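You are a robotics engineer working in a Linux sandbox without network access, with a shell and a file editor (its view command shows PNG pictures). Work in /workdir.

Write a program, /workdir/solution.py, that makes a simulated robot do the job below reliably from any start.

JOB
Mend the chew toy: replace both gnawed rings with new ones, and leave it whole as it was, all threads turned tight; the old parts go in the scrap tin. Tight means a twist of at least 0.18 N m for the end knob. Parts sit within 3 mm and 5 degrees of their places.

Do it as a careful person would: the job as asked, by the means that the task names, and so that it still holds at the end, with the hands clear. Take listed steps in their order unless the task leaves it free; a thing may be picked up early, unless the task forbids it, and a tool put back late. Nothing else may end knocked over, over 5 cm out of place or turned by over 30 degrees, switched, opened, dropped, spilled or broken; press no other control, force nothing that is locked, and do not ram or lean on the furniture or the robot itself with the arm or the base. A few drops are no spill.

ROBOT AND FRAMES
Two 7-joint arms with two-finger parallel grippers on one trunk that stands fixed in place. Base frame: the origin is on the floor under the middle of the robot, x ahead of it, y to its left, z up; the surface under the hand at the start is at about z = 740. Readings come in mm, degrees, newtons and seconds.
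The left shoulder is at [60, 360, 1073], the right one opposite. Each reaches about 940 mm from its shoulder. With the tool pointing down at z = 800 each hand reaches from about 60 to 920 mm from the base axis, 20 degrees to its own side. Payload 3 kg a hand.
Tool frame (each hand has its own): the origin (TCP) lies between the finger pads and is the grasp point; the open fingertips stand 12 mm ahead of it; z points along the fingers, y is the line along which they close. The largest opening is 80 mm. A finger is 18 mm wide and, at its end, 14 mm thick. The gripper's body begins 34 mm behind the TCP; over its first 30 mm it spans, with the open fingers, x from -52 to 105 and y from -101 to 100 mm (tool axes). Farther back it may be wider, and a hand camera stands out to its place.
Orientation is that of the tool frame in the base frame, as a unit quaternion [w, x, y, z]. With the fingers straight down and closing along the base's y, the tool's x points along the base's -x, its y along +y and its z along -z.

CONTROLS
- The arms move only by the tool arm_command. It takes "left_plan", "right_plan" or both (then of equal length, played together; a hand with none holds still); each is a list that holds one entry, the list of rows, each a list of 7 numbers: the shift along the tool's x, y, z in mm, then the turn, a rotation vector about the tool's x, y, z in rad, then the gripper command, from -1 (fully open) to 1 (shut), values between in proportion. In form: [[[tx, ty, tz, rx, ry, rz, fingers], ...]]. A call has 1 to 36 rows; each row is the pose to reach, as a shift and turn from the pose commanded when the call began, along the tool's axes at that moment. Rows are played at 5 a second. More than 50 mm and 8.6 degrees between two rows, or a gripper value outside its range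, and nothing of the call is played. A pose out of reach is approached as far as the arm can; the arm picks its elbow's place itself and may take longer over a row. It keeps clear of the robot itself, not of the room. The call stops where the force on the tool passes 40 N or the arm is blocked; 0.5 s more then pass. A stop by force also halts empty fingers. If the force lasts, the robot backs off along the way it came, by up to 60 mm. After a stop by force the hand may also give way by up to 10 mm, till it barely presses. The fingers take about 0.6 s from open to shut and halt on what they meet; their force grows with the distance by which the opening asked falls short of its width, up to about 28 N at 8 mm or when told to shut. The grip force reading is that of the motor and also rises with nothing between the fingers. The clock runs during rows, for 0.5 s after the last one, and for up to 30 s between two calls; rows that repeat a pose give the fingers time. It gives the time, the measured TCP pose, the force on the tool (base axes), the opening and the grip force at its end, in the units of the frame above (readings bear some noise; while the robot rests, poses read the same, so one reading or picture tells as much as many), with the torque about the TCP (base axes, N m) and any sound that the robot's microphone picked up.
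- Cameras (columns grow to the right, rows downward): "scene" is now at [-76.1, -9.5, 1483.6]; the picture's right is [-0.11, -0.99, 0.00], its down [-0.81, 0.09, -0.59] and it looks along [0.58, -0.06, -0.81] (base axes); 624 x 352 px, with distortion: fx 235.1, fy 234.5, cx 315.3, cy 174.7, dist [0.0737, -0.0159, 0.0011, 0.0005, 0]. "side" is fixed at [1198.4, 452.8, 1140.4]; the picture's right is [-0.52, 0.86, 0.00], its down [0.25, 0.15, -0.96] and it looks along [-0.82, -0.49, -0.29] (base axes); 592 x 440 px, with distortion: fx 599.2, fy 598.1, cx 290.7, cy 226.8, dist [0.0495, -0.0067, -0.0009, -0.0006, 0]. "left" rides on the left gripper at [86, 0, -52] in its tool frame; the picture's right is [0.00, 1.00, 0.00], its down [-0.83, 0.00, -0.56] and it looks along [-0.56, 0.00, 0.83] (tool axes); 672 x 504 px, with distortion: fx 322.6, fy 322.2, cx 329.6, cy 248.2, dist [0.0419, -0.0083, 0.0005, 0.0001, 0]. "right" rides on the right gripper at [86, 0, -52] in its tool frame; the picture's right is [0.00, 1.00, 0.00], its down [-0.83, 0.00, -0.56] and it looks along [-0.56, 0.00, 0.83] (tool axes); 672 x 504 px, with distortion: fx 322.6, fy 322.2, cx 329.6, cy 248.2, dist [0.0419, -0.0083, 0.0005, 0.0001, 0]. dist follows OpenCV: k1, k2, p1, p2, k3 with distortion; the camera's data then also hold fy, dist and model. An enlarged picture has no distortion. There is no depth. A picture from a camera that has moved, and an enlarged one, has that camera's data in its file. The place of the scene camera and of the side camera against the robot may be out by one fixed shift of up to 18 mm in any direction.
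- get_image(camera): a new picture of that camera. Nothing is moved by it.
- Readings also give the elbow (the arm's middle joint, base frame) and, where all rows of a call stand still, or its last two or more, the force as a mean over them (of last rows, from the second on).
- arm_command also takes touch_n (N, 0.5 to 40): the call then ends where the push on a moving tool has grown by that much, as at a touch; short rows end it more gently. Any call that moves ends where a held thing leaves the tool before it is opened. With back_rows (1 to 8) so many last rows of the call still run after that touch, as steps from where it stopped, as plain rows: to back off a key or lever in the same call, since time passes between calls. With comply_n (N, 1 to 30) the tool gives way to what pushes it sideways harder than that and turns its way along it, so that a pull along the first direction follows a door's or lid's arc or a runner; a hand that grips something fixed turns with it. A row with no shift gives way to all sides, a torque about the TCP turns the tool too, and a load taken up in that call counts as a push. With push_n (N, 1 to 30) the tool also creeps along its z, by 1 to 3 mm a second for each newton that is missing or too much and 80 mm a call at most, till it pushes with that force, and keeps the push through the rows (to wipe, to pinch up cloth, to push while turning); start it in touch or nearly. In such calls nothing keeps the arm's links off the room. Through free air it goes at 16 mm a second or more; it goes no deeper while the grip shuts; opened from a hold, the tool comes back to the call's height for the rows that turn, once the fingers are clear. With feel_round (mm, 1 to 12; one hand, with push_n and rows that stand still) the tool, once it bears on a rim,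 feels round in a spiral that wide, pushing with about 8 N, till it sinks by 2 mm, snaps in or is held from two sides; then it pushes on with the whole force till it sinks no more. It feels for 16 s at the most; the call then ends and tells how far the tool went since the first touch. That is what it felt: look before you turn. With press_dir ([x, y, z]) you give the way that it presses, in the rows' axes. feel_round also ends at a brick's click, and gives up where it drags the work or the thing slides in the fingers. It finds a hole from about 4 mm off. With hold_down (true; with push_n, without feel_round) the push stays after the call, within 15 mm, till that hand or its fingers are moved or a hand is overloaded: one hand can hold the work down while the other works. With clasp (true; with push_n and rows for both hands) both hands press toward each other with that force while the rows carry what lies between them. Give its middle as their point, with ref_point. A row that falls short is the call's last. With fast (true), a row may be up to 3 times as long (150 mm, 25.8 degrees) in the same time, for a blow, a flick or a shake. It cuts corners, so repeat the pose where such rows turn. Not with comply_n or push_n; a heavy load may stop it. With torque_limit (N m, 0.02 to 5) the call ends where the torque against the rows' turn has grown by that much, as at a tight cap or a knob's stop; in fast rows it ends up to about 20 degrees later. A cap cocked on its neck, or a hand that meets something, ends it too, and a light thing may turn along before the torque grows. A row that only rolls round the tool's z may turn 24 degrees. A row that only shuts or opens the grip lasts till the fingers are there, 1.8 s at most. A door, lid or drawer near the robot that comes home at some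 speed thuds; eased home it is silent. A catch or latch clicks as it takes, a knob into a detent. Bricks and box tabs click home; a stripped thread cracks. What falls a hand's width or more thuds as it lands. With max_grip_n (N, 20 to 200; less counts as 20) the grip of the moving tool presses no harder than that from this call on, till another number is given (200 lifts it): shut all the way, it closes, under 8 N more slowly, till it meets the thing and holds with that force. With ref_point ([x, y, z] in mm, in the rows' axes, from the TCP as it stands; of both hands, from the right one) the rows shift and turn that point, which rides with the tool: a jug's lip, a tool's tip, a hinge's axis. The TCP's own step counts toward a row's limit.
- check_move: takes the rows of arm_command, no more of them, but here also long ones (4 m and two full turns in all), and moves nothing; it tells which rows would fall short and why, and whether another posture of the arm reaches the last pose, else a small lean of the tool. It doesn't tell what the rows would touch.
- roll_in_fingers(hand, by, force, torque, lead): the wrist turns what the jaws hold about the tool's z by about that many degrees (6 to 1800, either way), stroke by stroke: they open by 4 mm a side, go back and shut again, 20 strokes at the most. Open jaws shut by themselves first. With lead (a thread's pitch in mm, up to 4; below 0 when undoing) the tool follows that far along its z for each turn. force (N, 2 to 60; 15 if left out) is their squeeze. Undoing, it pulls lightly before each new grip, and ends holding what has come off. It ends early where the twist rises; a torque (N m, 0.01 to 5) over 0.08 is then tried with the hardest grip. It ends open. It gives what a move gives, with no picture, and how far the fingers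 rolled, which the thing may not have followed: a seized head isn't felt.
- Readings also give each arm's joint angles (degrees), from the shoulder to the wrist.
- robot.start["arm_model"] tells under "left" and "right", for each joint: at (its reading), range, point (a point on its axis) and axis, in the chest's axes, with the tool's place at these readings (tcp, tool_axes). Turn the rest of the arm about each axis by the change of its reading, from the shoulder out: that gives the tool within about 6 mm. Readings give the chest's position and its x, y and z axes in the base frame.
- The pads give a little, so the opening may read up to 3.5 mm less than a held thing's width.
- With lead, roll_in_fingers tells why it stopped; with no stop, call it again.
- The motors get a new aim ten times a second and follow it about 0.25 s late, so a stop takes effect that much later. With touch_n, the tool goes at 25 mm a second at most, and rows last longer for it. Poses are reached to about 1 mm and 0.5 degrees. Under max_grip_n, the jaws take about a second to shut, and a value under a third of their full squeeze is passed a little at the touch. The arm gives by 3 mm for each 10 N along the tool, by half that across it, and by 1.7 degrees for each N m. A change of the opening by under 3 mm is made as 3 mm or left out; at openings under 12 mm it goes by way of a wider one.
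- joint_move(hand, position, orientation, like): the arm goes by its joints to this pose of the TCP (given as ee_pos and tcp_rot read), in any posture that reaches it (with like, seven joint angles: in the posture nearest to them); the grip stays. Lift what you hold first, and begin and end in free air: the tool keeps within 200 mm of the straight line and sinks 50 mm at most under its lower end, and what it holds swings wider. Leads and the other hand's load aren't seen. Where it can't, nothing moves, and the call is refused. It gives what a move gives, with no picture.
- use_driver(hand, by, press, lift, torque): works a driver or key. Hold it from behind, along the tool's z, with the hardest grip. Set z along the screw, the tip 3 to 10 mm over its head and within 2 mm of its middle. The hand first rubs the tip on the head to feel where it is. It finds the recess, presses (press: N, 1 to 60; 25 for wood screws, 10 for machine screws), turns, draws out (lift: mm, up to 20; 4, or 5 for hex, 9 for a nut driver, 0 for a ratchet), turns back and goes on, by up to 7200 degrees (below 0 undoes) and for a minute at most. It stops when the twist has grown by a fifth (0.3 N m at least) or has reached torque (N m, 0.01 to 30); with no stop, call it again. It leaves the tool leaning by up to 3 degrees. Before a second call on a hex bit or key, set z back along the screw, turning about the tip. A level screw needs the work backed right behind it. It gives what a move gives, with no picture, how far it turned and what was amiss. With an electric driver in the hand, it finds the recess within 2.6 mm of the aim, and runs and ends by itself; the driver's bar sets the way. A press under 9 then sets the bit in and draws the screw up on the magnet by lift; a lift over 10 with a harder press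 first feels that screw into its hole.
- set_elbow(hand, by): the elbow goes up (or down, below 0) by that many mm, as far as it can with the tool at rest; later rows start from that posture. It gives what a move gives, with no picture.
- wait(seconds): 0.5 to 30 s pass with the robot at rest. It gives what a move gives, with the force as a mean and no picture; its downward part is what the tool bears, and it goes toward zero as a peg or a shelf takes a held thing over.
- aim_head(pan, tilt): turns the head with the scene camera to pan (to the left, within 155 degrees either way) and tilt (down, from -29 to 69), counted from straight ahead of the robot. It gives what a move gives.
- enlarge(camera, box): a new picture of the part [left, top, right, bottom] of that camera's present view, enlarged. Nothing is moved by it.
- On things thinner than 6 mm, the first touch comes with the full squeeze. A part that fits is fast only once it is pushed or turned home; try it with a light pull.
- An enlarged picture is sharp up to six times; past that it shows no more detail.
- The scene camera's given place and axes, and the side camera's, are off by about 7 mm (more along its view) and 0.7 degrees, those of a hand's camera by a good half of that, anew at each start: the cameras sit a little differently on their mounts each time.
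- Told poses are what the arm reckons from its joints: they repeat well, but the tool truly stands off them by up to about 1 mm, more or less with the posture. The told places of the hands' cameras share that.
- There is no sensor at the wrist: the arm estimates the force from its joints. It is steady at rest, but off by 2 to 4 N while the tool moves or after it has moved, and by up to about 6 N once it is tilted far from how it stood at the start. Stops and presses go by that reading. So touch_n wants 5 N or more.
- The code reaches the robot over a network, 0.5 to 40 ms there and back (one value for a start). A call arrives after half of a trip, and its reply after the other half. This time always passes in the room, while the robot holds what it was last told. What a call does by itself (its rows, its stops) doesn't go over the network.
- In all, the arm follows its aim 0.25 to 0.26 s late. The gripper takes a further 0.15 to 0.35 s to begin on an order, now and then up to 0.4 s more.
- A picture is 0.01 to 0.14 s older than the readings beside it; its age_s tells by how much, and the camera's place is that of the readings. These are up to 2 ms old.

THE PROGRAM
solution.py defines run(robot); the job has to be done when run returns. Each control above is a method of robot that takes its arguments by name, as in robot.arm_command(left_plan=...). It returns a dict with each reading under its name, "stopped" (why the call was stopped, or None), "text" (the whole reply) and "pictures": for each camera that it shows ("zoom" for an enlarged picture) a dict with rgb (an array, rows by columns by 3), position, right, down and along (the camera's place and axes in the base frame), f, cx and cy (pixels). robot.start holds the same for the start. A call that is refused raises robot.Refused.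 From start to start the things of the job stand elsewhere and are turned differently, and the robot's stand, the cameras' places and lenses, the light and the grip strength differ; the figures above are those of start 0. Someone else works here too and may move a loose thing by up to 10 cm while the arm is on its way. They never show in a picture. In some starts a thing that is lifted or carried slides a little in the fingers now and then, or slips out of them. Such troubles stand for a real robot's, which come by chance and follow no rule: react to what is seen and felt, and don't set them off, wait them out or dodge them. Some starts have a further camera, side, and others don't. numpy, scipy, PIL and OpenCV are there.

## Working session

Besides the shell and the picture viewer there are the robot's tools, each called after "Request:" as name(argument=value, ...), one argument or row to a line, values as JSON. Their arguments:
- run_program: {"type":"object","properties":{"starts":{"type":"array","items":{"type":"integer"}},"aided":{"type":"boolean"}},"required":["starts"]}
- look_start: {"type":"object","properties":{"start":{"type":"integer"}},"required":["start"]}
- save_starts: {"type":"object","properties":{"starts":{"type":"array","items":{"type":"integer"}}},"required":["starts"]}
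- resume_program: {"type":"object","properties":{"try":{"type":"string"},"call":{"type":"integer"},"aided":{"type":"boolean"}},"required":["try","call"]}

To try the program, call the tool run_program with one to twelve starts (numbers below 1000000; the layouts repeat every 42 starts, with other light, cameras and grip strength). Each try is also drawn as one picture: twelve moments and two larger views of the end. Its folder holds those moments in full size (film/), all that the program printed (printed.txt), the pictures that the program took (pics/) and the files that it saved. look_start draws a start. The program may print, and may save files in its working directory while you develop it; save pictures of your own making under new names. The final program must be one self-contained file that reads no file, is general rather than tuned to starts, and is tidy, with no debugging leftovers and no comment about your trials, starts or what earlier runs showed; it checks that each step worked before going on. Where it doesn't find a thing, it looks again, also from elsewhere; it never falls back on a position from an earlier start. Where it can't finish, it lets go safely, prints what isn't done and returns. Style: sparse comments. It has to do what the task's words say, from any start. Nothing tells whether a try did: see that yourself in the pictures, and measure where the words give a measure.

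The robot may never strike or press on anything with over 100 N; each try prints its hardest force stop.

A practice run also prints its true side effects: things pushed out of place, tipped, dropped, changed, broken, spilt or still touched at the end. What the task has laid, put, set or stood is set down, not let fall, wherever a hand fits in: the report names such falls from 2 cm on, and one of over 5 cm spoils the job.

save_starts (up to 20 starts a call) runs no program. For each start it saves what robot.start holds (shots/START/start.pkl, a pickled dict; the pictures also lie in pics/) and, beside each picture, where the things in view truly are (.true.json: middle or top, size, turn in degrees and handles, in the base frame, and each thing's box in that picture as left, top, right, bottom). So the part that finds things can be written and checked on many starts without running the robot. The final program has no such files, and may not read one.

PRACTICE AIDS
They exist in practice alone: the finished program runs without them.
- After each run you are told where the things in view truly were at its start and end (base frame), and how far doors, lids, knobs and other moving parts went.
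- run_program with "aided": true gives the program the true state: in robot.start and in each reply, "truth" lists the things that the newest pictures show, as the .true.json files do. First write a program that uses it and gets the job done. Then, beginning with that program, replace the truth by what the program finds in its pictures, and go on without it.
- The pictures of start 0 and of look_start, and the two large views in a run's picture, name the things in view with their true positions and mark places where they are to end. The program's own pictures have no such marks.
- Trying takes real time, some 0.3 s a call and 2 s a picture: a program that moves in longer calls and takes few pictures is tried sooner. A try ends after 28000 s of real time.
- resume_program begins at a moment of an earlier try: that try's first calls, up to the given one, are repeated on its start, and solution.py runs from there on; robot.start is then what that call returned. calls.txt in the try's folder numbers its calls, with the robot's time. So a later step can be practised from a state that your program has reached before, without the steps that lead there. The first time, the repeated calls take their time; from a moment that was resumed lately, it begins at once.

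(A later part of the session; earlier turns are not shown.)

```bash
cd /workdir && cat mk.sh an.sh res.sh && wc -l src/*.py ex/dbg.py && cat src/a_kin.py src/b_move.py
```

```text
#!/bin/bash
cd /workdir; cat src/*.py "$@" > solution.py; python3 -c "import ast;ast.parse(open('solution.py').read())"
#!/bin/bash
# anomalies of runs
for d in "$@"; do echo "--- $d: $(cat $d/printed.txt | tail -3 | cut -c1-200) [$(grep -c . $d/calls.txt) calls]"; grep '!' $d/log.txt | cut -c1-${W:-170} | head -${N:-14}; done
#!/bin/bash
# res.sh runs/NNN/state_K.pkl [extras]
cd /workdir; echo "STATE='/workdir/$1'" > /tmp/state.py; shift; ./mk.sh ex/dbg.py /tmp/state.py ex/res.py "$@"
  212 src/a_kin.py
  411 src/b_move.py
   99 src/c_view.py
  144 src/d_find.py
  180 src/e_eyes.py
  465 src/f_job.py
   96 ex/dbg.py
 1607 total
"""Mend the chew toy: swap its two gnawed rings for new ones and screw the end knob tight."""
import itertools
from collections import defaultdict, namedtuple
from contextlib import suppress
from functools import cached_property, partial

import cv2
import numpy as np
from scipy import ndimage
from scipy.optimize import least_squares
from scipy.spatial import Delaunay, KDTree
from scipy.spatial.transform import Rotation

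HANDS = ('left', 'right')
UP = np.array([0.0, 0.0, 1.0])
TABLE = 740.0
SIDE_LIMIT = 800.0
ATTEMPTS = 8
RANDOM = np.random.default_rng(0)

CAMERA, FINGERTIP = np.array([86.0, 0.0, -52.0]), 12.0
PAD_FACE, PAD_HEEL = (9.0, 9.2), (8.25, -5.4)  # where a pad borders on its finger: x and y, y and z

LEAFLET_WIDTH = 420.0
LEAFLET_SLOPE = np.array([0.0, -153.0, 265.0])  # from the sheet's lower edge to its upper one
TIN_SIZE = np.array([100.0, 140.0, 22.0])
TIN_FLOOR = TABLE + 4.0

# squeeze: the opening asked for to hold it; tilt: the fingers' lean, which lets the gripper pass beside the axle;
# hold: from the TCP to its underside, as ahead, aside and up
Kind = namedtuple('Kind', 'radius height squeeze tilt hold', defaults=(48.0, (3.0, 0.0, -16.2)))
KINDS = {'knob': Kind(28.5, 30.0, 0.0, 0.0, (0.0, 0.0, -17.0)),
         'nub': Kind(27.0, 14.0, 48.3), 'spacer': Kind(27.0, 14.0, 48.3),
         'gnawed': Kind(23.0, 14.0, 39.3), 'treat': Kind(23.0, 14.0, 39.6)}
BASE_HEIGHT, RING_HEIGHT, AXLE_HEIGHT, TOY_HEIGHT = 30.0, 14.0, 114.0, 130.0
AXLE_RADIUS, HOLE_RADIUS = 6.0, 7.0
PITCH = 1.5
THREAD_TURN = 2340.0  # degrees from the thread's start to a little past the knob's seat
OVERRUN = 55.0  # how far the whole toy turns along past that seat
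STROKE = 270.0
TIGHT = 0.45  # N m as read; the reading may be off by 0.1

WOOD, OVEREXPOSED = np.array([1.0, 0.767, 0.5]), np.array([1.4, 1.28, 1.0])
COLOURS = {  # hue, its tolerance, least and greatest saturation
    'knob': (170, 40, 0.17, 1.0), 'nub': (21, 10, 0.67, 1.0), 'spacer': (270, 40, 0.25, 1.0),
    'treat': (53, 17, 0.1, 0.52), 'gnawed': (27, 7, 0.38, 0.7),
    'wood': (32, 6, 0.22, 0.68), 'pale': (180, 180, 0.0, 0.32)}


# ---------------------------------------------------------------- geometry

def kind_of(name):
    return KINDS[name.split()[0]]


def norm(v):
    return np.linalg.norm(v, axis=-1)


def unit(v):
    return v / norm(v)[..., None]


def wrap(angle, period=360.0):
    return (angle + period / 2) % period - period / 2


def bearing(v):
    return np.degrees(np.arctan2(v[..., 1], v[..., 0]))


def toward(angle):
    a = np.radians(angle)
    return np.stack([np.cos(a), np.sin(a), np.zeros_like(a)], -1)


def at(xy, z):
    return np.array([xy[0], xy[1], z], float)


def spin(axis, angle):
    """Rotation matrices about one axis, for any array of angles in degrees."""
    a = np.radians(np.asarray(angle, float))[..., None, None]
    k = np.array([[0, -axis[2], axis[1]], [axis[2], 0, -axis[0]], [-axis[1], axis[0], 0]])
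    return np.eye(3) + np.sin(a) * k + (1 - np.cos(a)) * (k @ k)


def tool_axes(heading, tilt):
    """Fingers leaning by tilt toward the heading, jaws level, the camera on the heading's side."""
    return spin(UP, heading) @ spin([0, 1, 0], -tilt) @ np.diag([1.0, -1.0, -1.0])


def apply(rot, v):
    return (rot @ v[..., None])[..., 0]


def angle_about(axis, u, v):
    return np.degrees(np.arctan2(np.cross(u, v) @ axis, (u * v).sum(-1) - (u @ axis) * (v @ axis)))


def two_angles(outer, inner, u, v, branch):
    """Angles about two crossing axes that take u to v; NaN where there are none."""
    c, side = outer @ inner, np.cross(outer, inner)
    a = (v @ outer - c * (u @ inner)) / (1 - c * c)
    b = (u @ inner - c * (v @ outer)) / (1 - c * c)
    g = np.sqrt(((v * v).sum(-1) - a * a - b * b - 2 * a * b * c) / (side @ side))
    mid = a[..., None] * outer + b[..., None] * inner + branch * g[..., None] * side
    return angle_about(outer, mid, v), angle_about(inner, u, mid)


# ---------------------------------------------------------------- arm model

class Arm:
    """Kinematics of one arm in the base frame, and balls that cover its links."""

    def __init__(self, model, chest, chest_axes):
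        frame = np.array(chest_axes).T
        self.zero = np.array(model['at'])
        self.low, self.high = np.array(model['range']).T
        self.point = np.array(model['point']) @ frame.T + chest
        self.axis = unit(np.array(model['axis']) @ frame.T)
        self.tcp = frame @ model['tcp'] + chest
        self.rot = Rotation.from_matrix(frame @ np.array(model['tool_axes']).T).as_matrix()
        self.shoulder = self.point[1]
        balls = self.link_balls() + [(6, self.tcp + self.rot @ c, r) for c, r in self.hand_balls()]
        self.link, self.centre, self.radius = (np.array(column) for column in zip(*balls))

    def link_balls(self):
        shoulder, upper, elbow, wrist = self.point[1:5]
        pin, fore, knuckle = self.axis[3], self.axis[4], self.axis[5]
        fore = fore * np.sign(fore @ (wrist - elbow))
        balls = [(1, shoulder + k * self.axis[1], 62) for k in (-70, 0, 70)]
        balls += [(2, shoulder + k * (upper - shoulder), 63) for k in (0.35, 0.55, 0.75)]
        balls += [(2, elbow + k * pin, 58) for k in (-58, 0, 58)]
        balls += [(3, wrist - k * fore, 60) for k in (320, 270, 220)]
        balls += [(4, wrist - k * fore + s * knuckle, r)
                  for k, s, r in ((180, 45, 48), (130, 78, 36), (90, 86, 36), (50, 90, 38), (0, 82, 52), (0, 35, 52))]
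        return balls + [(5, wrist - 5 * knuckle, 52)]

    @staticmethod
    def hand_balls():
        balls = [((0, 0, z), 49) for z in (-245, -205, -170, -140)]
        balls += [((x, 62, -120), 28) for x in (-12, 12)] + [((0, -80, -105), 24)]
        balls += [((0, y, -78), 30) for y in range(-75, 76, 30)]
        balls += [((0, y, -54), 24) for y in range(-80, 81, 20)]
        balls += [((-38, y, z), 17) for y in (-8, 8) for z in (-54, -72)]
        return balls + [((58, 0, -78), 12), ((90, 0, -60), 22)]

    def chain(self, q):
        q = np.atleast_2d(q)
        rot, shift = np.broadcast_to(np.eye(3), (len(q), 3, 3)), np.zeros((len(q), 3))
        rots, shifts = [], []
        for j in range(7):
            step = spin(self.axis[j], q[:, j] - self.zero[j])
            shift = shift + apply(rot, self.point[j] - step @ self.point[j])
            rot = rot @ step
            rots.append(rot)
            shifts.append(shift)
        return np.stack(rots, 1), np.stack(shifts, 1)

    def forward(self, q):
        """TCP places, tool axes and ball centres for an array of postures."""
        rots, shifts = self.chain(q)
        balls = np.concatenate([(rots[:, j] @ self.centre[self.link == j].T).transpose(0, 2, 1) + shifts[:, j, None]
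                                for j in range(1, 7)], 1)
        return rots[:, 6] @ self.tcp + shifts[:, 6], rots[:, 6] @ self.rot, balls

    def follow(self, q, pos, rot):
        """The postures that straight tool moves to these poses lead to, and which of them get there."""
        for _ in range(7):
            rots, shifts = self.chain(q)
            tcp = rots[:, 6] @ self.tcp + shifts[:, 6]
            turn = Rotation.from_matrix(rot @ (rots[:, 6] @ self.rot).transpose(0, 2, 1)).as_rotvec()
            miss = np.concatenate([(pos - tcp) / 1000, turn], 1)
            axes = apply(rots, self.axis)
            jac = np.concatenate([np.cross(axes, tcp[:, None] - apply(rots, self.point) - shifts) / 1000, axes], 2)
            step = np.degrees(jac @ np.linalg.solve(jac.transpose(0, 2, 1) @ jac + 1e-5 * np.eye(6), miss[..., None]))
            size = np.abs(step).max(1)
            q = q + step[..., 0] * np.minimum(1, 15 / (size + 1e-9))
            if size.max() < 0.01:
                break
        return q, np.abs(miss).max(1) < 0.002

    def joint_room(self, q):
        return np.minimum(q - self.low, self.high - q).min(-1)

    def postures(self, pos, rot):
        """The distinct postures that reach a pose, found for a sweep of the last joint."""
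        last = np.arange(self.low[6] + 2, self.high[6] - 2, 0.7)
        axis, shoulder, elbow, wrist = self.axis, self.shoulder, self.point[3], self.point[4]
        whole = rot @ self.rot.T
        back = whole @ spin(axis[6], self.zero[6] - last)
        reach = pos + whole @ (self.point[6] - self.tcp) + back @ (wrist - self.point[6]) - shoulder
        a, b = wrist - elbow, shoulder - elbow
        now = angle_about(axis[3], a, b)
        found = []
        with np.errstate(invalid='ignore'):
            inner = np.degrees(np.arccos((a @ a + b @ b - norm(reach) ** 2) / (2 * norm(a) * norm(b))))
            t4 = now - np.sign(now) * inner
            seen = spin(axis[3], -t4) @ b - a
            for branch in (1, -1):
                t5, t6 = two_angles(axis[4], axis[5], -apply(back.transpose(0, 2, 1), reach), seen, branch)
                ok = np.isfinite(t5)
                rest = back[ok] @ spin(axis[5], -t6[ok]) @ spin(axis[4], -t5[ok]) @ spin(axis[3], -t4[ok])
                for other in (1, -1):
                    t1, t2 = two_angles(axis[0], axis[1], axis[2], rest @ axis[2], other)
                    t3 = angle_about(axis[2], axis[3], spin(axis[1], -t2) @ spin(axis[0], -t1) @ rest @ axis[3])
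                    found.append(np.stack([t1, t2, t3, t4[ok], t5[ok], t6[ok], last[ok] - self.zero[6]], 1))
        middle = (self.low + self.high) / 2
        q = middle + wrap(np.concatenate(found) + self.zero - middle)
        q = q[self.joint_room(q) > 2]
        return q[np.unique(np.round(q[:, [0, 2, 4]] / 14), axis=0, return_index=True)[1]]


# ---------------------------------------------------------------- obstacles

class Trouble(Exception):
    """A step did not work out."""


class Blocked(Trouble):
    """A move met something."""


class Leg(namedtuple('Leg', 'paths skip extra', defaults=((), 0.0))):
    """Tool paths to choose from, the things that they may come near, and their own costs."""

    def arrays(self, which):
        pos, rot = (np.array([[pose[k] for pose in path] for path in self.paths]) for k in (0, 1))
        return pos[which], rot[which], np.broadcast_to(self.extra, len(pos))[which]


Plan = namedtuple('Plan', 'cost path posture')


def level(rings):
    return TABLE + BASE_HEIGHT + rings * RING_HEIGHT


def carry_way(start, goal, turn, bend, height, count):
    """Tool poses on a way that bends aside and keeps to a height between its ends."""
    k, line = np.arange(1, count + 1) / count, goal[0] - start[0]
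    pos = start[0] + np.outer(k, line) + np.outer(bend * np.sin(np.pi * k), toward(bearing(line) + 90))
    knots = np.minimum(np.array([0, 25, 85]) / (norm(line[:2]) + 1), [0, 0.15, 0.49])
    pos[:, 2] = np.interp(k, np.append(knots, 1 - knots[::-1]), np.repeat([start[0][2], height, goal[0][2]], 2))
    tilts = np.degrees(np.arcsin([start[1][2, 0], goal[1][2, 0]]))
    return pos, tool_axes(bearing(start[1][:, 0]) + k * turn, np.interp(k, [0, 1], tilts))


class Room:
    """Where things are known to be."""

    def __init__(self):
        self.leaflet = self.tin = None  # x, y and turn
        self.spots = {}  # the toy and the loose parts on the table
        self.scrapped = {}
        self.stack = ['nub 1', 'gnawed 1', 'spacer', 'gnawed 2', 'nub 2', 'knob']
        self.slack = 0.0  # degrees by which the knob is undone
        self.bare, self.avoided = np.zeros((0, 3)), []

    @property
    def knob_level(self):
        return level(5) + PITCH * np.clip(self.slack, 0, THREAD_TURN) / 360

    def place_of(self, name):
        return self.tin if name == 'tin' else at(self.spots[name], 0)

    def move_tin(self, place):
        place = at(place, self.tin[2] + wrap(place[2] - self.tin[2], 180))
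        turn = spin(UP, place[2] - self.tin[2])[:2, :2]
        self.scrapped = {name: place[:2] + turn @ (xy - self.tin[:2]) for name, xy in self.scrapped.items()}
        self.tin = place

    def parking(self, name):
        """Some free spots on the bare table, and how awkward each is."""
        xy, inside, spots = self.bare[:, :2], self.bare[:, 2], self.bare * [1, 1, 0] + TABLE * UP
        gap = self.gap(spots, (name,))
        cost = norm(xy - self.spots['toy']) / 60 + np.where(gap < 45, np.inf, 0)
        cost += 8 * np.clip([1 - gap / 85, 1 - self.leaflet_gap(spots) / 130, 1 - inside / 120], 0, None).sum(0)
        cost += np.clip(np.hypot(xy[:, 0], np.abs(xy[:, 1]) + 200) - 740, 0, None) / 15
        cost += sum(40.0 * (norm(xy - spot) < 70) for spot in self.avoided)
        chosen, costs = [], []
        while len(chosen) < 9 and np.isfinite(cost).any():
            chosen.append(xy[cost.argmin()])
            costs.append(cost.min())
            cost[norm(xy - chosen[-1]) < 70] = np.inf
        return chosen, costs

    def hazard(self, p):
        """How badly a part would land if it fell from these points."""
        edge = KDTree(self.bare[:, :2]).query(p[..., :2])[0]
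        return np.clip((45 - self.gap(p * [1, 1, 0] + TABLE * UP)) / 20, 0, 1) + np.clip(edge / 20, 0, 3)

    def leaflet_gap(self, p):
        d = (p - at(self.leaflet, TABLE)) @ spin(UP, self.leaflet[2])
        beyond = np.maximum(np.abs(d[..., 0]) - LEAFLET_WIDTH / 2, 0)
        top = LEAFLET_SLOPE[1:]
        gaps = []
        for low in (np.zeros(2), np.array([top[0], 0])):
            k = np.clip((d[..., 1:] - low) @ (top - low) / norm(top - low) ** 2, 0, 1)
            gaps.append(norm(d[..., 1:] - low - k[..., None] * (top - low)))
        return np.hypot(beyond, np.minimum(*gaps))

    def tin_gap(self, p):
        d = (p - at(self.tin, TABLE)) @ spin(UP, self.tin[2])
        return norm(np.maximum(np.abs(d) - TIN_SIZE * [0.5, 0.5, 1], 0))

    def gap(self, p, skip=()):
        """Distance of points from the nearest thing that stands on the table."""
        if not len(self.bare):
            return np.maximum(p[..., 2] - TABLE - LEAFLET_SLOPE[2], 200 - p[..., 0])
        gaps = [self.leaflet_gap(p) - 5]
        if 'tin' not in skip:
            gaps.append(self.tin_gap(p))
        for name, xy in self.spots.items():
            if name not in skip:
                radius, height = (kind_of('knob').radius, TOY_HEIGHT) if name == 'toy' else kind_of(name)[:2]
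                gaps.append(np.hypot(np.maximum(norm(p[..., :2] - xy) - radius, 0),
                                     np.maximum(p[..., 2] - TABLE - height, 0)))
        return np.min(gaps, 0)


# ---------------------------------------------------------------- one hand

class Hand:
    """Plans and runs the moves of one arm."""

    def __init__(self, link, room, name):
        start = link.robot.start
        self.link, self.room, self.name = link, room, name
        self.arm = Arm(start['arm_model'][name], np.array(start['chest position']), start['chest axes'])
        self.other = None
        self.opening = self.width
        self.part, self.tilt = None, 0.0
        self.aim = self.pose
        self.rest = self.joints

    def reading(self, key):
        return np.array(self.link.state[f'{self.name}_{key}'], float)

    @property
    def pose(self):
        return self.reading('ee_pos'), Rotation.from_quat(np.roll(self.reading('tcp_rot'), -1)).as_matrix()

    @property
    def joints(self):
        return self.reading('joint angles')

    @property
    def width(self):
        return float(self.reading('gripper_width'))

    @property
    def heading(self):
        return bearing(self.pose[1][:, 0])

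    @property
    def resting(self):
        return np.abs(self.joints - self.rest).max() < 8

    @property
    def holding(self):
        return self.width > 30 and self.reading('gripper_force') > 0.8

    def underside(self, name):
        """Where a part's underside is when it is held as it should be."""
        return self.pose[0] + spin(UP, self.heading) @ kind_of(name).hold

    def balls(self, q):
        """Centres and radii of the balls round the arm, then those round the fingers and their load."""
        pos, rot, body = self.arm.forward(q)
        half = self.opening / 2
        tips = [((0, side * (half + y), z), 11) for side in (1, -1) for y, z in ((7, 4), (14, -14), (20, -28))]
        if self.part:
            tips.append(((0, 0, 3), kind_of(self.part).radius))
        centres, radii = (np.array(column, float) for column in zip(*tips))
        return (body, self.arm.radius), (pos[:, None] + centres @ rot.transpose(0, 2, 1), radii)

    def clearance(self, q, skip=(), other=None):
        """Room round each posture. What is skipped may be neared by the gripper, not by the arm."""
        (body, radius), (tips, tip_radius) = self.balls(q)
        hand = self.arm.link == 6
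        height = body[..., 2] - radius - TABLE
        gaps = [self.room.gap(body[:, ~hand]) - radius[~hand],
                self.room.gap(body[:, hand], skip) - radius[hand] + 6,
                self.room.gap(tips, skip) - tip_radius + 6,
                height[:, ~hand] + 5,
                np.hypot(body[..., 0] + 90, body[..., 1]) - radius - 90,
                SIDE_LIMIT - np.abs(body[..., 1]) - radius]
        if 'table' not in skip:
            gaps += [height[:, hand] + 10, tips[..., 2] - tip_radius - TABLE + 10]
        theirs = self.other.arm.forward(self.other.joints if other is None else other)[2][0]
        square = (body ** 2).sum(-1)[..., None] + (theirs ** 2).sum(-1) - 2 * body @ theirs.T
        apart = np.sqrt(np.maximum(square, 0)) - self.other.arm.radius
        if 'hands' in skip:
            apart[:, np.outer(hand, hand)] = np.inf
        return np.concatenate(gaps + [0.7 * (apart.min(-1) - radius) - 12], 1).min(1)

    def strain(self, q, skip=(), other=None):
        """How near postures come to a collision, a joint's end or the full stretch; 100 and more is too near."""
        gap, room = self.clearance(q, skip, other), self.arm.joint_room(q)
        cost = (12 * np.clip(1 - gap / 70, 0, None) ** 3 + 1.5 * np.clip(16 - gap, 0, None)
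                + 6 * np.clip(1 - room / 25, 0, None) ** 2 + 6 * np.clip((60 - q[:, 3]) / 25, 0, None) ** 2
                + (np.abs(q[:, [0, 1, 2, 4]]) / [110, 130, 110, 130]) ** 2 @ np.ones(4))
        return cost + 100 * ((gap < -9) | (room < 3) | (q[:, 3] < 34))

    def trace(self, q, pos, rot, skip, other=None):
        """Follows a row of poses from each posture; gives the last postures and the worst strain on each way."""
        q, worst = q.copy(), np.zeros(len(q))
        for k in range(pos.shape[1]):
            live = worst < 100
            if live.any():
                q[live], reached = self.arm.follow(q[live], pos[live, k], rot[live, k])
                worst[live] = np.maximum(worst[live], self.strain(q[live], skip, other) + 100 * ~reached)
        return q, np.where(worst < 100, worst, np.inf)

    def plan(self, leg, other=None, near=None):
        """The easiest of a leg's paths and the posture to begin it in, or None."""
        starts = [self.arm.postures(*path[0]) for path in leg.paths]
        which = np.repeat(np.arange(len(starts)), [len(s) for s in starts])
        if not len(which):
            return None
        q, (pos, rot, extra) = np.concatenate(starts), leg.arrays(which)
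        cost = self.trace(q, pos, rot, leg.skip, other)[1] + extra
        cost += norm(q - self.joints) / 90 if near is None else norm(q - near) / 30
        best = cost.argmin()
        return Plan(cost[best], leg.paths[which[best]], q[best]) if np.isfinite(cost[best]) else None

    def carry(self, leg, limit):
        """Takes the held part level, low and round other things to one of a leg's paths, and gives that path."""
        choices = []
        for index, path in enumerate(leg.paths):
            turns = wrap(bearing(path[0][1][:, 0]) - self.heading) + np.array([0, 360, -360])
            choices += itertools.product([index], turns[np.abs(turns) < (200 if self.tilt else 330)],
                                         (0, 50, -50, 110, -110), TABLE + np.array([50, 95, 160]))
        pos, rot = map(np.array, zip(*(carry_way(self.aim, leg.paths[k][0], *how, 16) for k, *how in choices)))
        which, turns = np.array(choices).T[:2]
        pace = np.maximum(norm(np.gradient(pos, axis=1)) / 22, np.abs(turns)[:, None] / 16 / 7)
        *path, extra = leg.arrays(which.astype(int))
        cost = extra + (pace * (self.room.hazard(pos) + (pos[..., 2] - TABLE) / 600)).sum(1)
        for batch in np.array_split(cost.argsort(), 8):
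            if cost[batch[0]] > limit:
                break
            q, worst = self.trace(np.tile(self.joints, (len(batch), 1)), pos[batch], rot[batch], ('table',))
            cost[batch] += np.maximum(worst, self.trace(q, path[0][batch], path[1][batch], leg.skip)[1])
            limit = min(limit, cost[batch].min())
        best = cost.argmin()
        if cost[best] > limit:
            return None
        index, *how = choices[best]
        self.play(list(zip(*carry_way(self.aim, leg.paths[index][0], *how, int(16 * pace[best].max()) + 1))))
        return leg.paths[index]

    def reach(self, pos, rot):
        plan = self.plan(Leg([[(pos, rot)]]))
        if plan is None:
            raise Trouble(f'the {self.name} arm has no room')
        return plan.posture

    def route(self, goal, barred):
        """Postures that lead clear of everything to the goal. The margin tapers off toward a tight end."""
        start = self.joints
        raised = np.linspace(start, goal, 4)
        pos, rot, _ = self.arm.forward(raised)
        given = self.clearance(raised[::3]) - 4
        barred = [posture for posture in barred if norm(raised[::3] - posture).min() > 22]

        def free(a, b, margin):
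            q = np.linspace(a, b, int(np.abs(b - a).max() / 2) + 2)
            if any(norm(q - posture).min() < 20 for posture in barred):
                return False
            away = norm(self.arm.forward(q)[0][:, None] - pos[::3])
            return (self.clearance(q) >= np.minimum(margin, (given + margin * away / 400).min(1))).all()

        inward = unit((self.arm.shoulder - pos) * [1, 1, 0])
        vias = [raised.mean(0)]
        for rise in (30, 70, 120, 190, 280):
            raised, _ = self.arm.follow(raised, pos + rise * (UP + 0.15 * inward), rot)
            vias += list(raised[[0, 3, 1, 2]])
        for margin in (45, 32, 22):
            way = self.join(start, goal, vias, partial(free, margin=margin))
            if way:
                return way
        raise Trouble(f'no clear way for the {self.name} arm')

    def join(self, start, goal, vias, free):
        """Grows ways from both ends, by the given postures and then by random ones, till they meet."""
        trees = [[[start]], [[goal]]]
        for count in range(400):
            tree = trees[count % 2]
            via = vias[count] if count < len(vias) else RANDOM.normal(tree[RANDOM.integers(len(tree))][-1], 14)
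            via = np.clip(via, self.arm.low + 5, self.arm.high - 5)
            if self.strain(via[None])[0] > 25:
                continue
            met = []
            for tree in trees:
                for way in [tree[0]] + sorted(tree[1:], key=lambda way: norm(way[-1] - via))[:2]:
                    if free(way[-1], via):
                        tree.append(way + [via])
                        met.append(way)
                        break
            if len(met) == 2:
                rest, way = met[0][1:] + [via] + met[1][::-1], [start]
                while rest:
                    skip = next((k for k in range(len(rest) - 1, 0, -1) if free(way[-1], rest[k])), 0)
                    way, rest = way + [rest[skip]], rest[skip + 1:]
                return way[1:]
        return None

    def travel(self, goal):
        """Goes to a posture in short joint moves, so that the arm stays on the checked way."""
        barred = []
        for _ in range(5):
            try:
                for via in self.route(goal, barred):
                    steps = int(np.abs(via - self.joints).max() / 50) + 1
                    for q in np.linspace(self.joints, via, steps + 1)[1:]:
                        self.joint_move(q)
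                return
            except Blocked:
                barred += [q, (q + self.joints) / 2]
                self.rise(25)
        raise Trouble(f'the {self.name} arm could not get through')

    def retire(self):
        if not self.resting:
            self.travel(self.rest)

    def joint_move(self, q):
        pos, rot, _ = self.arm.forward(q)
        quat = np.roll(Rotation.from_matrix(rot[0]).as_quat(), 1)
        reply = self.link.call('joint_move', hand=self.name, position=pos[0].tolist(),
                               orientation=quat.tolist(), like=q.tolist())
        self.aim = self.pose if reply['stopped'] else (pos[0], rot[0])
        self.check_load()
        if reply['stopped']:
            raise Blocked(reply['stopped'])

    def check_load(self):
        if self.part and not self.holding:
            self.part = None
            raise Trouble('the part left the fingers')

    def play(self, poses, **options):
        for first in range(0, len(poses), 36):
            origin, axes = self.aim
            chunk = poses[first:first + 36]
            rows = [[*((pos - origin) @ axes).tolist(), *Rotation.from_matrix(axes.T @ rot).as_rotvec().tolist(),
                     float(np.clip(1 - self.opening / 40, -1, 1))] for pos, rot in chunk]
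            reply = self.link.call('arm_command', **{f'{self.name}_plan': [rows]}, **options)
            short = 'out of reach' in reply['text']
            self.aim = self.pose if reply['stopped'] or short else chunk[-1]
            self.check_load()
            if reply['stopped'] or norm(self.aim[0] - chunk[-1][0]) > 5:
                raise Blocked(reply['stopped'] or 'a pose is out of reach')

    def move(self, pos, rot=None, step=25.0, turn=7.0, **options):
        """A straight move of the tool, by so many mm and degrees a row."""
        origin, axes = self.aim
        twist = Rotation.from_matrix(axes.T @ (axes if rot is None else rot)).as_rotvec()
        count = int(max(norm(pos - origin) / step, np.degrees(norm(twist)) / turn)) + 1
        self.play([(origin + k * (pos - origin), axes @ Rotation.from_rotvec(k * twist).as_matrix())
                   for k in np.arange(1, count + 1) / count], **options)

    def settle(self, pos, rot, step=25.0):
        """A straight move, then a correction for what the readings say is missing."""
        self.move(pos, rot, step)
        for _ in range(2):
            miss = pos - self.pose[0]
            if norm(miss) > 0.5:
                self.move(self.aim[0] + np.clip(0.8 * miss, -2, 2))

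    def lower(self, depth, step):
        """Goes down till it touches; tells whether that was about the whole way."""
        goal = self.aim[0] - depth * UP
        with suppress(Blocked):
            self.move(goal, step=step, touch_n=9)
        return self.pose[0][2] < goal[2] + step

    def rise(self, height, step=12.0):
        self.move(self.aim[0] + height * UP, step=step)

    def twist(self, angle, pitch=0.0):
        """Turns the upright tool about its own axis, anticlockwise from above, following a thread."""
        pos, rot = self.aim
        count = int(abs(angle) / 22) + 1
        self.play([(pos + pitch * a / 360 * UP, rot @ spin(UP, -a)) for a in angle * np.arange(1, count + 1) / count])

    def press(self, force):
        """Bears down on the spot with about that force; gives how far the aim was shifted for it."""
        origin, spot, idle = self.aim[0], self.pose[0], self.reading('contact_force')[2]
        for _ in range(7):
            missing = force - abs(self.reading('contact_force')[2] - idle)
            drift = (spot - self.pose[0])[:2]
            if missing < 2.5 and norm(drift) < 0.6:
                break
            self.move(self.aim[0] + at(drift, -np.clip(0.35 * missing, 0, 4)))
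        return self.aim[0] - origin

    def grip(self, opening):
        self.opening = opening
        self.play([self.aim] * 2)
        return self.width

    def release(self, slack):
        self.part = None
        self.grip(min(self.width + slack, 80))


class Link:
    """The robot's calls and its newest readings."""

    def __init__(self, robot):
        self.robot, self.state = robot, robot.start

    def call(self, control, **arguments):
        try:
            reply = getattr(self.robot, control)(**arguments)
        except self.robot.Refused as refusal:
            raise Blocked(str(refusal)) from refusal
        if 'clock' in reply:
            self.state = reply
        return reply
```

```bash
cd /workdir && cat src/f_job.py | head -420
```

```text
# ---------------------------------------------------------------- ways to things

Way = namedtuple('Way', 'cost tilt legs')


def grip_path(name, xy, heading, tilt, stations, lean=0.0):
    """Tool poses for a held part; a station tells how far short of the spot its underside is, and how high."""
    hold = spin(UP, heading) @ spin([0, 1, 0], lean) @ kind_of(name).hold
    return [(at(xy, z) - short * toward(heading) - hold, tool_axes(heading, tilt - lean)) for short, z in stations]


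def table_leg(room, name, tilt):
    stations = (0, TABLE + 50), (0, TABLE)
    return Leg([grip_path(name, room.spots[name], heading, tilt, stations) for heading in range(0, 360, 10)],
               (name, 'table'))


def parking_leg(room, name, tilt):
    spots, costs = room.parking(name)
    headings, stations = range(0, 360, 30), ((55, TABLE + 50), (0, TABLE + 50), (0, TABLE))
    return Leg([grip_path(name, xy, heading, tilt, stations) for xy in spots for heading in headings],
               (name, 'table'), np.repeat(costs, len(headings)))


def axle_leg(room, name, tilt):
    if name == 'knob':
        return screw_leg(room, 1 if name in room.stack else -1)
    high, rings = TABLE + AXLE_HEIGHT + 14, len(room.stack) - (name in room.stack)
    stations = (55, high), (0, high), (0, level(rings))
    return Leg([grip_path(name, room.spots['toy'], heading, tilt, stations) for heading in range(0, 360, 10)], ('toy',))


def screw_leg(room, way):
    """Down to the knob and through one stroke."""
    paths = []
    for heading in range(0, 360, 12):
        paths.append(grip_path('knob', room.spots['toy'], heading, 0, [(45, level(5) + 50), (0, level(5) + 50)]))
        for turn in np.linspace(0, STROKE, 7):
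            paths[-1] += grip_path('knob', room.spots['toy'], heading + way * turn, 0, [(0, level(5))])
    return Leg(paths, ('toy',))


def tin_leg(room, name, tilt):
    """Along the tin's length the fingers fit inside it; across, they let go from a little higher."""
    ends = [room.tin[:2] + side * 29 * toward(room.tin[2] + 90)[:2] for side in (1, -1)]
    for taken in room.scrapped.values():
        ends = [max(ends, key=lambda xy: norm(xy - taken))]
    paths, extra = [], []
    for xy, turn in itertools.product(ends, range(0, 360, 15)):
        heading, across, high = room.tin[2] + turn, abs(wrap(turn - 90, 180)) > 30, TIN_FLOOR + 45
        paths.append(grip_path(name, room.tin, heading, tilt, [(100, high + 20), (50, high)], 12)
                     + grip_path(name, xy, heading, tilt, [(0, high), (0, TIN_FLOOR + 6 + 11 * across)], 12))
        extra.append(15.0 * across)
    return Leg(paths, ('tin', 'table'), np.array(extra))


def meeting(hand):
    """Where a hand is to hold the toy by its knob, and the other hand's way to the base there."""
    pos, rot = hand.aim
    inward = unit((hand.other.arm.shoulder - pos) * [1, 1, 0])
    best = None
    for shift, lift in itertools.product((0, 70, 140, 210), (52, 70, 100)):
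        extra = shift / 15 + lift / 4
        if best and best[1].cost < extra:
            continue
        site = pos + shift * inward + lift * UP
        held, reached = hand.arm.follow(hand.joints[None], site[None], rot[None])
        base = at(site, TABLE + lift + BASE_HEIGHT / 2)
        if not reached[0] or hand.strain(held, ('toy',))[0] > 20 or hand.room.gap(base, ('toy',)) < 45:
            continue
        paths = [[(base - back * toward(heading) + up * UP, tool_axes(heading, 88))
                  for back, up in ((170, 35), (100, 10), (50, 0), (3, 0))] for heading in range(0, 360, 10)]
        plan = hand.other.plan(Leg(paths, ('toy', 'hands'), extra), held[0])
        if plan and (best is None or plan.cost < best[1].cost):
            best = site, plan
    if best is None:
        raise Trouble('the second hand cannot get at the toy')
    return best


# ---------------------------------------------------------------- the job

class Job:
    """Each step tells whether it is done, and picks up from the known state when it is run again."""

    def __init__(self, robot):
        self.link, self.room = Link(robot), Room()
        self.hands = [Hand(self.link, self.room, name) for name in HANDS]
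        self.hands[0].other, self.hands[1].other = self.hands[::-1]
        self.hand = self.hands[0]
        self.eyes = Eyes(self.link, self.room)

    def steps(self):
        yield 'find the parts', self.survey
        for name, goal in (('knob', 'table'), ('nub 2', 'table'), ('gnawed 2', 'tin'), ('spacer', 'table'),
                           ('gnawed 1', 'tin'), ('treat 1', 'axle'), ('spacer', 'axle'), ('treat 2', 'axle'),
                           ('nub 2', 'axle')):
            yield f'move {name} to the {goal}', partial(self.bring, name, goal)
        yield 'screw the knob on tight', lambda: self.bring('knob', 'axle') and self.screw_down() and self.make_tight()

    def persist(self, step):
        reason = 'it does not take'
        for _ in range(ATTEMPTS):
            try:
                if step():
                    return
            except Trouble as trouble:
                reason = str(trouble)
                self.back_off()
        raise Trouble(reason)

    def back_off(self):
        """Takes the hand up into free air, with its part if that is a loose one."""
        hand = self.hand
        for _ in range(2):
            with suppress(Trouble):
                if hand.part in self.room.stack or (hand.part is None and hand.width < 60):
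                    hand.release(14)
                at_toy = 'toy' in self.room.spots and norm(hand.aim[0][:2] - self.room.spots['toy']) < 70
                missing = TABLE + (165 if at_toy else 65) - hand.aim[0][2]
                if missing > 3:
                    hand.rise(missing, step=8)
                if hand.part is None:
                    hand.grip(76)
                return

    def withdraw(self):
        """Sets down what is still held and takes both hands away."""
        with suppress(Trouble):
            self.persist(lambda: self.hand.part is None or self.park(self.hand.part))
        if self.hand.part:
            with suppress(Trouble):
                self.hand.lower(self.hand.underside(self.hand.part)[2] - TABLE, step=5)
                self.hand.release(14)
            self.back_off()
        for hand in (self.hand, self.hand.other):
            with suppress(Trouble):
                hand.retire()

    def survey(self):
        for hand, side in zip(self.hands, (1, -1)):
            hand.rest = hand.reach(np.array([380, side * 450, TABLE + 410]), tool_axes(180, 0))
            self.eyes.look(hand)
        self.hand.other.retire()
        self.eyes.look(self.hand.other)
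        return self.eyes.survey(self.hand)

    def choose(self, ways, right_cost=3.0):
        """Takes the easiest way and hand, and sends the other hand off; gives the posture for the second leg."""
        least, best = np.inf, None
        for way, (hand, cost) in itertools.product(ways, zip(self.hands, (0.0, right_cost))):
            cost, postures = cost + way.cost + 2.0 * hand.resting, [None]
            for leg in way.legs[::-1]:
                plan = hand.plan(leg, hand.other.rest, postures[-1]) if cost < least else None
                cost += plan.cost if plan else np.inf
                postures.append(plan and plan.posture)
            if cost < least:
                least, best = cost, (hand, way.tilt, postures[-2])
        if best is None:
            raise Trouble('neither hand gets there')
        self.hand, self.hand.tilt, later = best
        self.hand.other.retire()
        return later

    def approach(self, leg, thing=None, near=None):
        """Goes to the start of a leg and gives its path, shifted to where the thing is seen from there."""
        plan = self.hand.plan(leg, near=near)
        if plan is None:
            raise Trouble(f'the {thing or "table"} is out of reach')
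        path = self.hand.part and self.hand.carry(leg, plan.cost + 30)
        if not path:
            self.hand.travel(plan.posture)
        shift = at(self.eyes.spot(self.hand, thing), 0) if thing else 0
        return [(pos + shift, rot) for pos, rot in path or plan.path]

    # ------------------------------------------------------------ moving parts

    def holder_of(self, name):
        holders = {'axle': self.room.stack, 'table': self.room.spots, 'tin': self.room.scrapped, 'hand': [self.hand.part]}
        return next((holder for holder, names in holders.items() if name in names), None)

    def bring(self, name, goal):
        """Takes a part to its goal, or to a free spot from where another grip or hand gets it there."""
        leg, put = {'table': (parking_leg, self.park), 'tin': (tin_leg, self.scrap),
                    'axle': (axle_leg, self.start_knob if name == 'knob' else self.thread)}[goal]
        if self.holder_of(name) is None:
            self.recover(name)
        if self.holder_of(name) not in (goal, 'hand'):
            self.take(name, leg)
        if self.holder_of(name) == 'hand':
            tilt = kind_of(name).tilt
            direct = self.hand.tilt == tilt and self.hand.plan(leg(self.room, name, tilt))
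            (put if direct else self.park)(name)
        return self.holder_of(name) == goal

    def recover(self, name):
        """Finds a part that got away: on the table, on the axle or in the tin."""
        room, hand, tilt = self.room, self.hand, kind_of(name).tilt
        near = hand.pose[0][:2]
        if self.eyes.note(self.eyes.look(hand), name, near, 120):
            return
        if norm(near - room.spots['toy']) < 90:
            self.choose([Way(0, tilt, [axle_leg(room, name, tilt)])])
            self.approach(axle_leg(room, name, tilt))
            if self.eyes.tops_axle(self.hand, name):
                room.stack.append(name)
                return
        if name.startswith('gnawed') and self.eyes.new_in_tin(self.eyes.look_down(self.hand, room.tin, 250), name):
            return
        if not self.eyes.search(self.hand, name, near):
            self.eyes.look_down(self.hand, room.spots['toy'], 340)
            raise Trouble(f'{name} is not to be seen')

    def take(self, name, goal_leg):
        room, kind, on_axle = self.room, kind_of(name), name in self.room.stack
        source = axle_leg if on_axle else table_leg
        ways = [(0, kind.tilt, goal_leg), (15, kind.tilt, parking_leg)]
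        if kind.tilt and not on_axle:
            ways += [(18, tilt, parking_leg) for tilt in (24.0, 0.0, 52.0)]
        for hand in self.hands:
            hand.opening = 2 * kind.radius + 18
        later = self.choose([Way(cost, tilt, (source(room, name, tilt), leg(room, name, tilt)))
                             for cost, tilt, leg in ways])
        path = self.approach(source(room, name, self.hand.tilt), 'toy' if on_axle else name, later)
        (self.pick_up if not on_axle else self.unscrew if name == 'knob' else self.pull_off)(name, path)

    def close_on(self, name):
        """Grips a part, a little deeper if it has given way."""
        hand, kind = self.hand, kind_of(name)
        for opening in (kind.squeeze, kind.squeeze - 3.5):
            with suppress(Blocked):
                hand.grip(opening)
            if hand.reading('gripper_force') > 3 and -9 < hand.width - 2 * kind.radius < 3:
                hand.part = name
                return
        raise Trouble(f'the fingers missed {name}')

    def pick_up(self, name, path):
        above, down = path
        self.hand.move(*above)
        self.hand.settle(*down, step=12)
        self.close_on(name)
        del self.room.spots[name]
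        self.hand.move(*above, step=10)

    def pull_off(self, name, path):
        hand, (aside, above, down) = self.hand, path
        hand.move(*above)
        hand.settle(*down, step=12)
        self.close_on(name)
        self.room.stack.pop()
        hand.rise(above[0][2] - down[0][2], step=6)
        hand.move(*aside, step=15)

    def set_down(self, path):
        self.hand.move(*path[-2])
        self.hand.move(path[-1][0] + 10 * UP, step=14)
        self.hand.move(path[-1][0] + 0.7 * UP, step=4)

    def park(self, name):
        room, hand = self.room, self.hand
        path = self.approach(parking_leg(room, name, hand.tilt))
        xy = (path[-1][0] + hand.underside(name) - hand.pose[0])[:2]
        if not self.eyes.vacant(hand, xy):
            room.avoided.append(xy)
            return False
        self.set_down(path)
        if name == 'knob':
            self.leave_knob()
        else:
            hand.release(14)
        hand.move(*path[-2], step=15)
        return self.eyes.note(self.eyes.look(hand), name, xy, 30)

    def scrap(self, name):
        hand = self.hand
        path = self.approach(tin_leg(self.room, name, hand.tilt), 'tin')
        self.set_down(path)
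        hand.release(8)
        hand.move(*path[-2], step=15)
        self.eyes.new_in_tin(self.eyes.look(hand), name)

    def thread(self, name):
        """Slides the held ring down the axle. One that sits badly in the fingers is put down for a new grip."""
        hand = self.hand
        aside, above, down = self.approach(axle_leg(self.room, name, hand.tilt), 'toy')
        off = self.eyes.ring_offset(hand)
        if off is None:
            return self.park(name)
        hand.settle(above[0] - off, above[1], step=15)
        seated = hand.lower(above[0][2] - down[0][2] - 1, step=5)
        if seated:
            hand.release(14)
        hand.rise(above[0][2] - hand.aim[0][2], step=12 if seated else 6)
        hand.move(*aside)
        if not seated:
            return self.park(name)
        if self.eyes.tops_axle(hand, name):
            self.room.stack.append(name)

    # ------------------------------------------------------------ the knob

    def seize_knob(self, pos, rot):
        self.hand.settle(pos + (self.room.knob_level - level(5)) * UP, rot, step=12)
        self.close_on('knob')

    def leave_knob(self):
        """Lets go of the knob. If it hangs on a pad, it is rocked off against what it stands on."""
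        hand, (pos, rot) = self.hand, self.hand.aim
        for lean in (15, -15, 20, -20, 0):
            hand.release(14)
            if not self.eyes.knob_clings(hand):
                return
            hand.move(pos + 8 * UP, rot @ spin([0, 1, 0], lean), step=3)
            hand.move(pos - 12 * UP, step=1.5)
            hand.move(pos, rot, step=3)
            self.close_on('knob')
        raise Trouble('the knob hangs on a finger')

    def stroke(self, angle):
        """Turns the held knob while pressing the toy down, so that the table holds its base."""
        hand = self.hand
        bend = hand.press(min(0.55 * hand.reading('gripper_force'), 18))
        hand.twist(np.sign(angle) * 4, PITCH)
        hand.twist(angle - np.sign(angle) * 4, PITCH)
        self.room.slack += angle
        hand.move(hand.aim[0] - bend, step=5)

    def knob_lifts_off(self):
        """Lifts the knob a little; if the toy comes along, it is set back."""
        before = self.eyes.spacer_height(self.hand)
        self.hand.rise(7, step=3)
        if self.eyes.spacer_height(self.hand) - before < 2.5:
            return True
        self.hand.rise(-7, step=3)
        return False

    def unscrew(self, name, path):
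        hand, room = self.hand, self.room
        hand.move(*path[1])
        while room.slack < 2.5 * THREAD_TURN:
            self.seize_knob(*path[2])
            self.stroke(STROKE)
            if room.slack > THREAD_TURN and self.knob_lifts_off():
                room.stack.remove(name)
                room.slack = THREAD_TURN
                hand.rise(33, step=8)
                return
            hand.release(14)
            hand.twist(-STROKE)
        raise Trouble('the knob does not come off')

    def start_knob(self, name):
        """Sets the knob on the axle and turns it till the thread takes."""
        hand, room = self.hand, self.room
        path = self.approach(screw_leg(room, -1), 'toy')
        hand.move(*path[1])
        hand.settle(path[2][0] + 26 * UP, path[2][1])
        if hand.lower(16, step=3):
            for _ in range(2):
                room.slack = THREAD_TURN
                self.stroke(-STROKE)
                if not self.knob_lifts_off():
                    room.stack.append(name)
                    self.leave_knob()
                    break
                hand.twist(STROKE)
                hand.rise(-7, step=3)
        hand.move(path[1][0], step=8)
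        if hand.part:
            self.park(name)
        else:
            hand.twist(STROKE)

    def screw_down(self):
        hand, room = self.hand, self.room
        if room.slack <= 0:
            return True
        path = self.approach(screw_leg(room, -1), 'toy')
        hand.move(*path[1])
        while room.slack > 0:
            angle = min(room.slack, STROKE)
            self.seize_knob(*path[2])
            self.stroke(-angle)
            if room.slack > 0:
                hand.release(14)
            else:
                self.leave_knob()
            hand.twist(angle)
        hand.move(*path[1], step=12)
        gap = self.knob_gap()
        room.slack = 360 * gap / PITCH if gap > 2 else 0
        return room.slack == 0

    def knob_gap(self):
        """How far the knob stands above its seat, as felt with the fingertips."""
        hand, above, seat = self.hand, self.hand.aim, TABLE + TOY_HEIGHT + FINGERTIP
        hand.opening = 16
        hand.move(at(above[0], seat + 13), step=2)
        hand.lower(22, step=2)
        gap = hand.pose[0][2] - seat
        hand.move(*above, step=12)
        return gap

    def make_tight(self):
        """The table can't hold the base against the last twist, so the toy is lifted into the other hand for it."""
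        self.choose([Way(0, 0.0, [screw_leg(self.room, -1)])], right_cost=-25)
        hand, helper = self.hand, self.hand.other
        hand.opening, helper.opening = 76, 80
        path = self.approach(screw_leg(self.room, -1), 'toy')
        hand.move(*path[1])
        hand.twist(-STROKE / 2)
        self.seize_knob(*path[5])
        (pos, rot), (site, plan) = hand.aim, meeting(hand)
        helper.travel(plan.posture)
        hand.move(at(pos, site[2]), step=8)
        hand.move(site, step=15)
        turn = wrap(bearing(plan.path[0][1][:, 2]) + 20 - hand.heading, 180)
```

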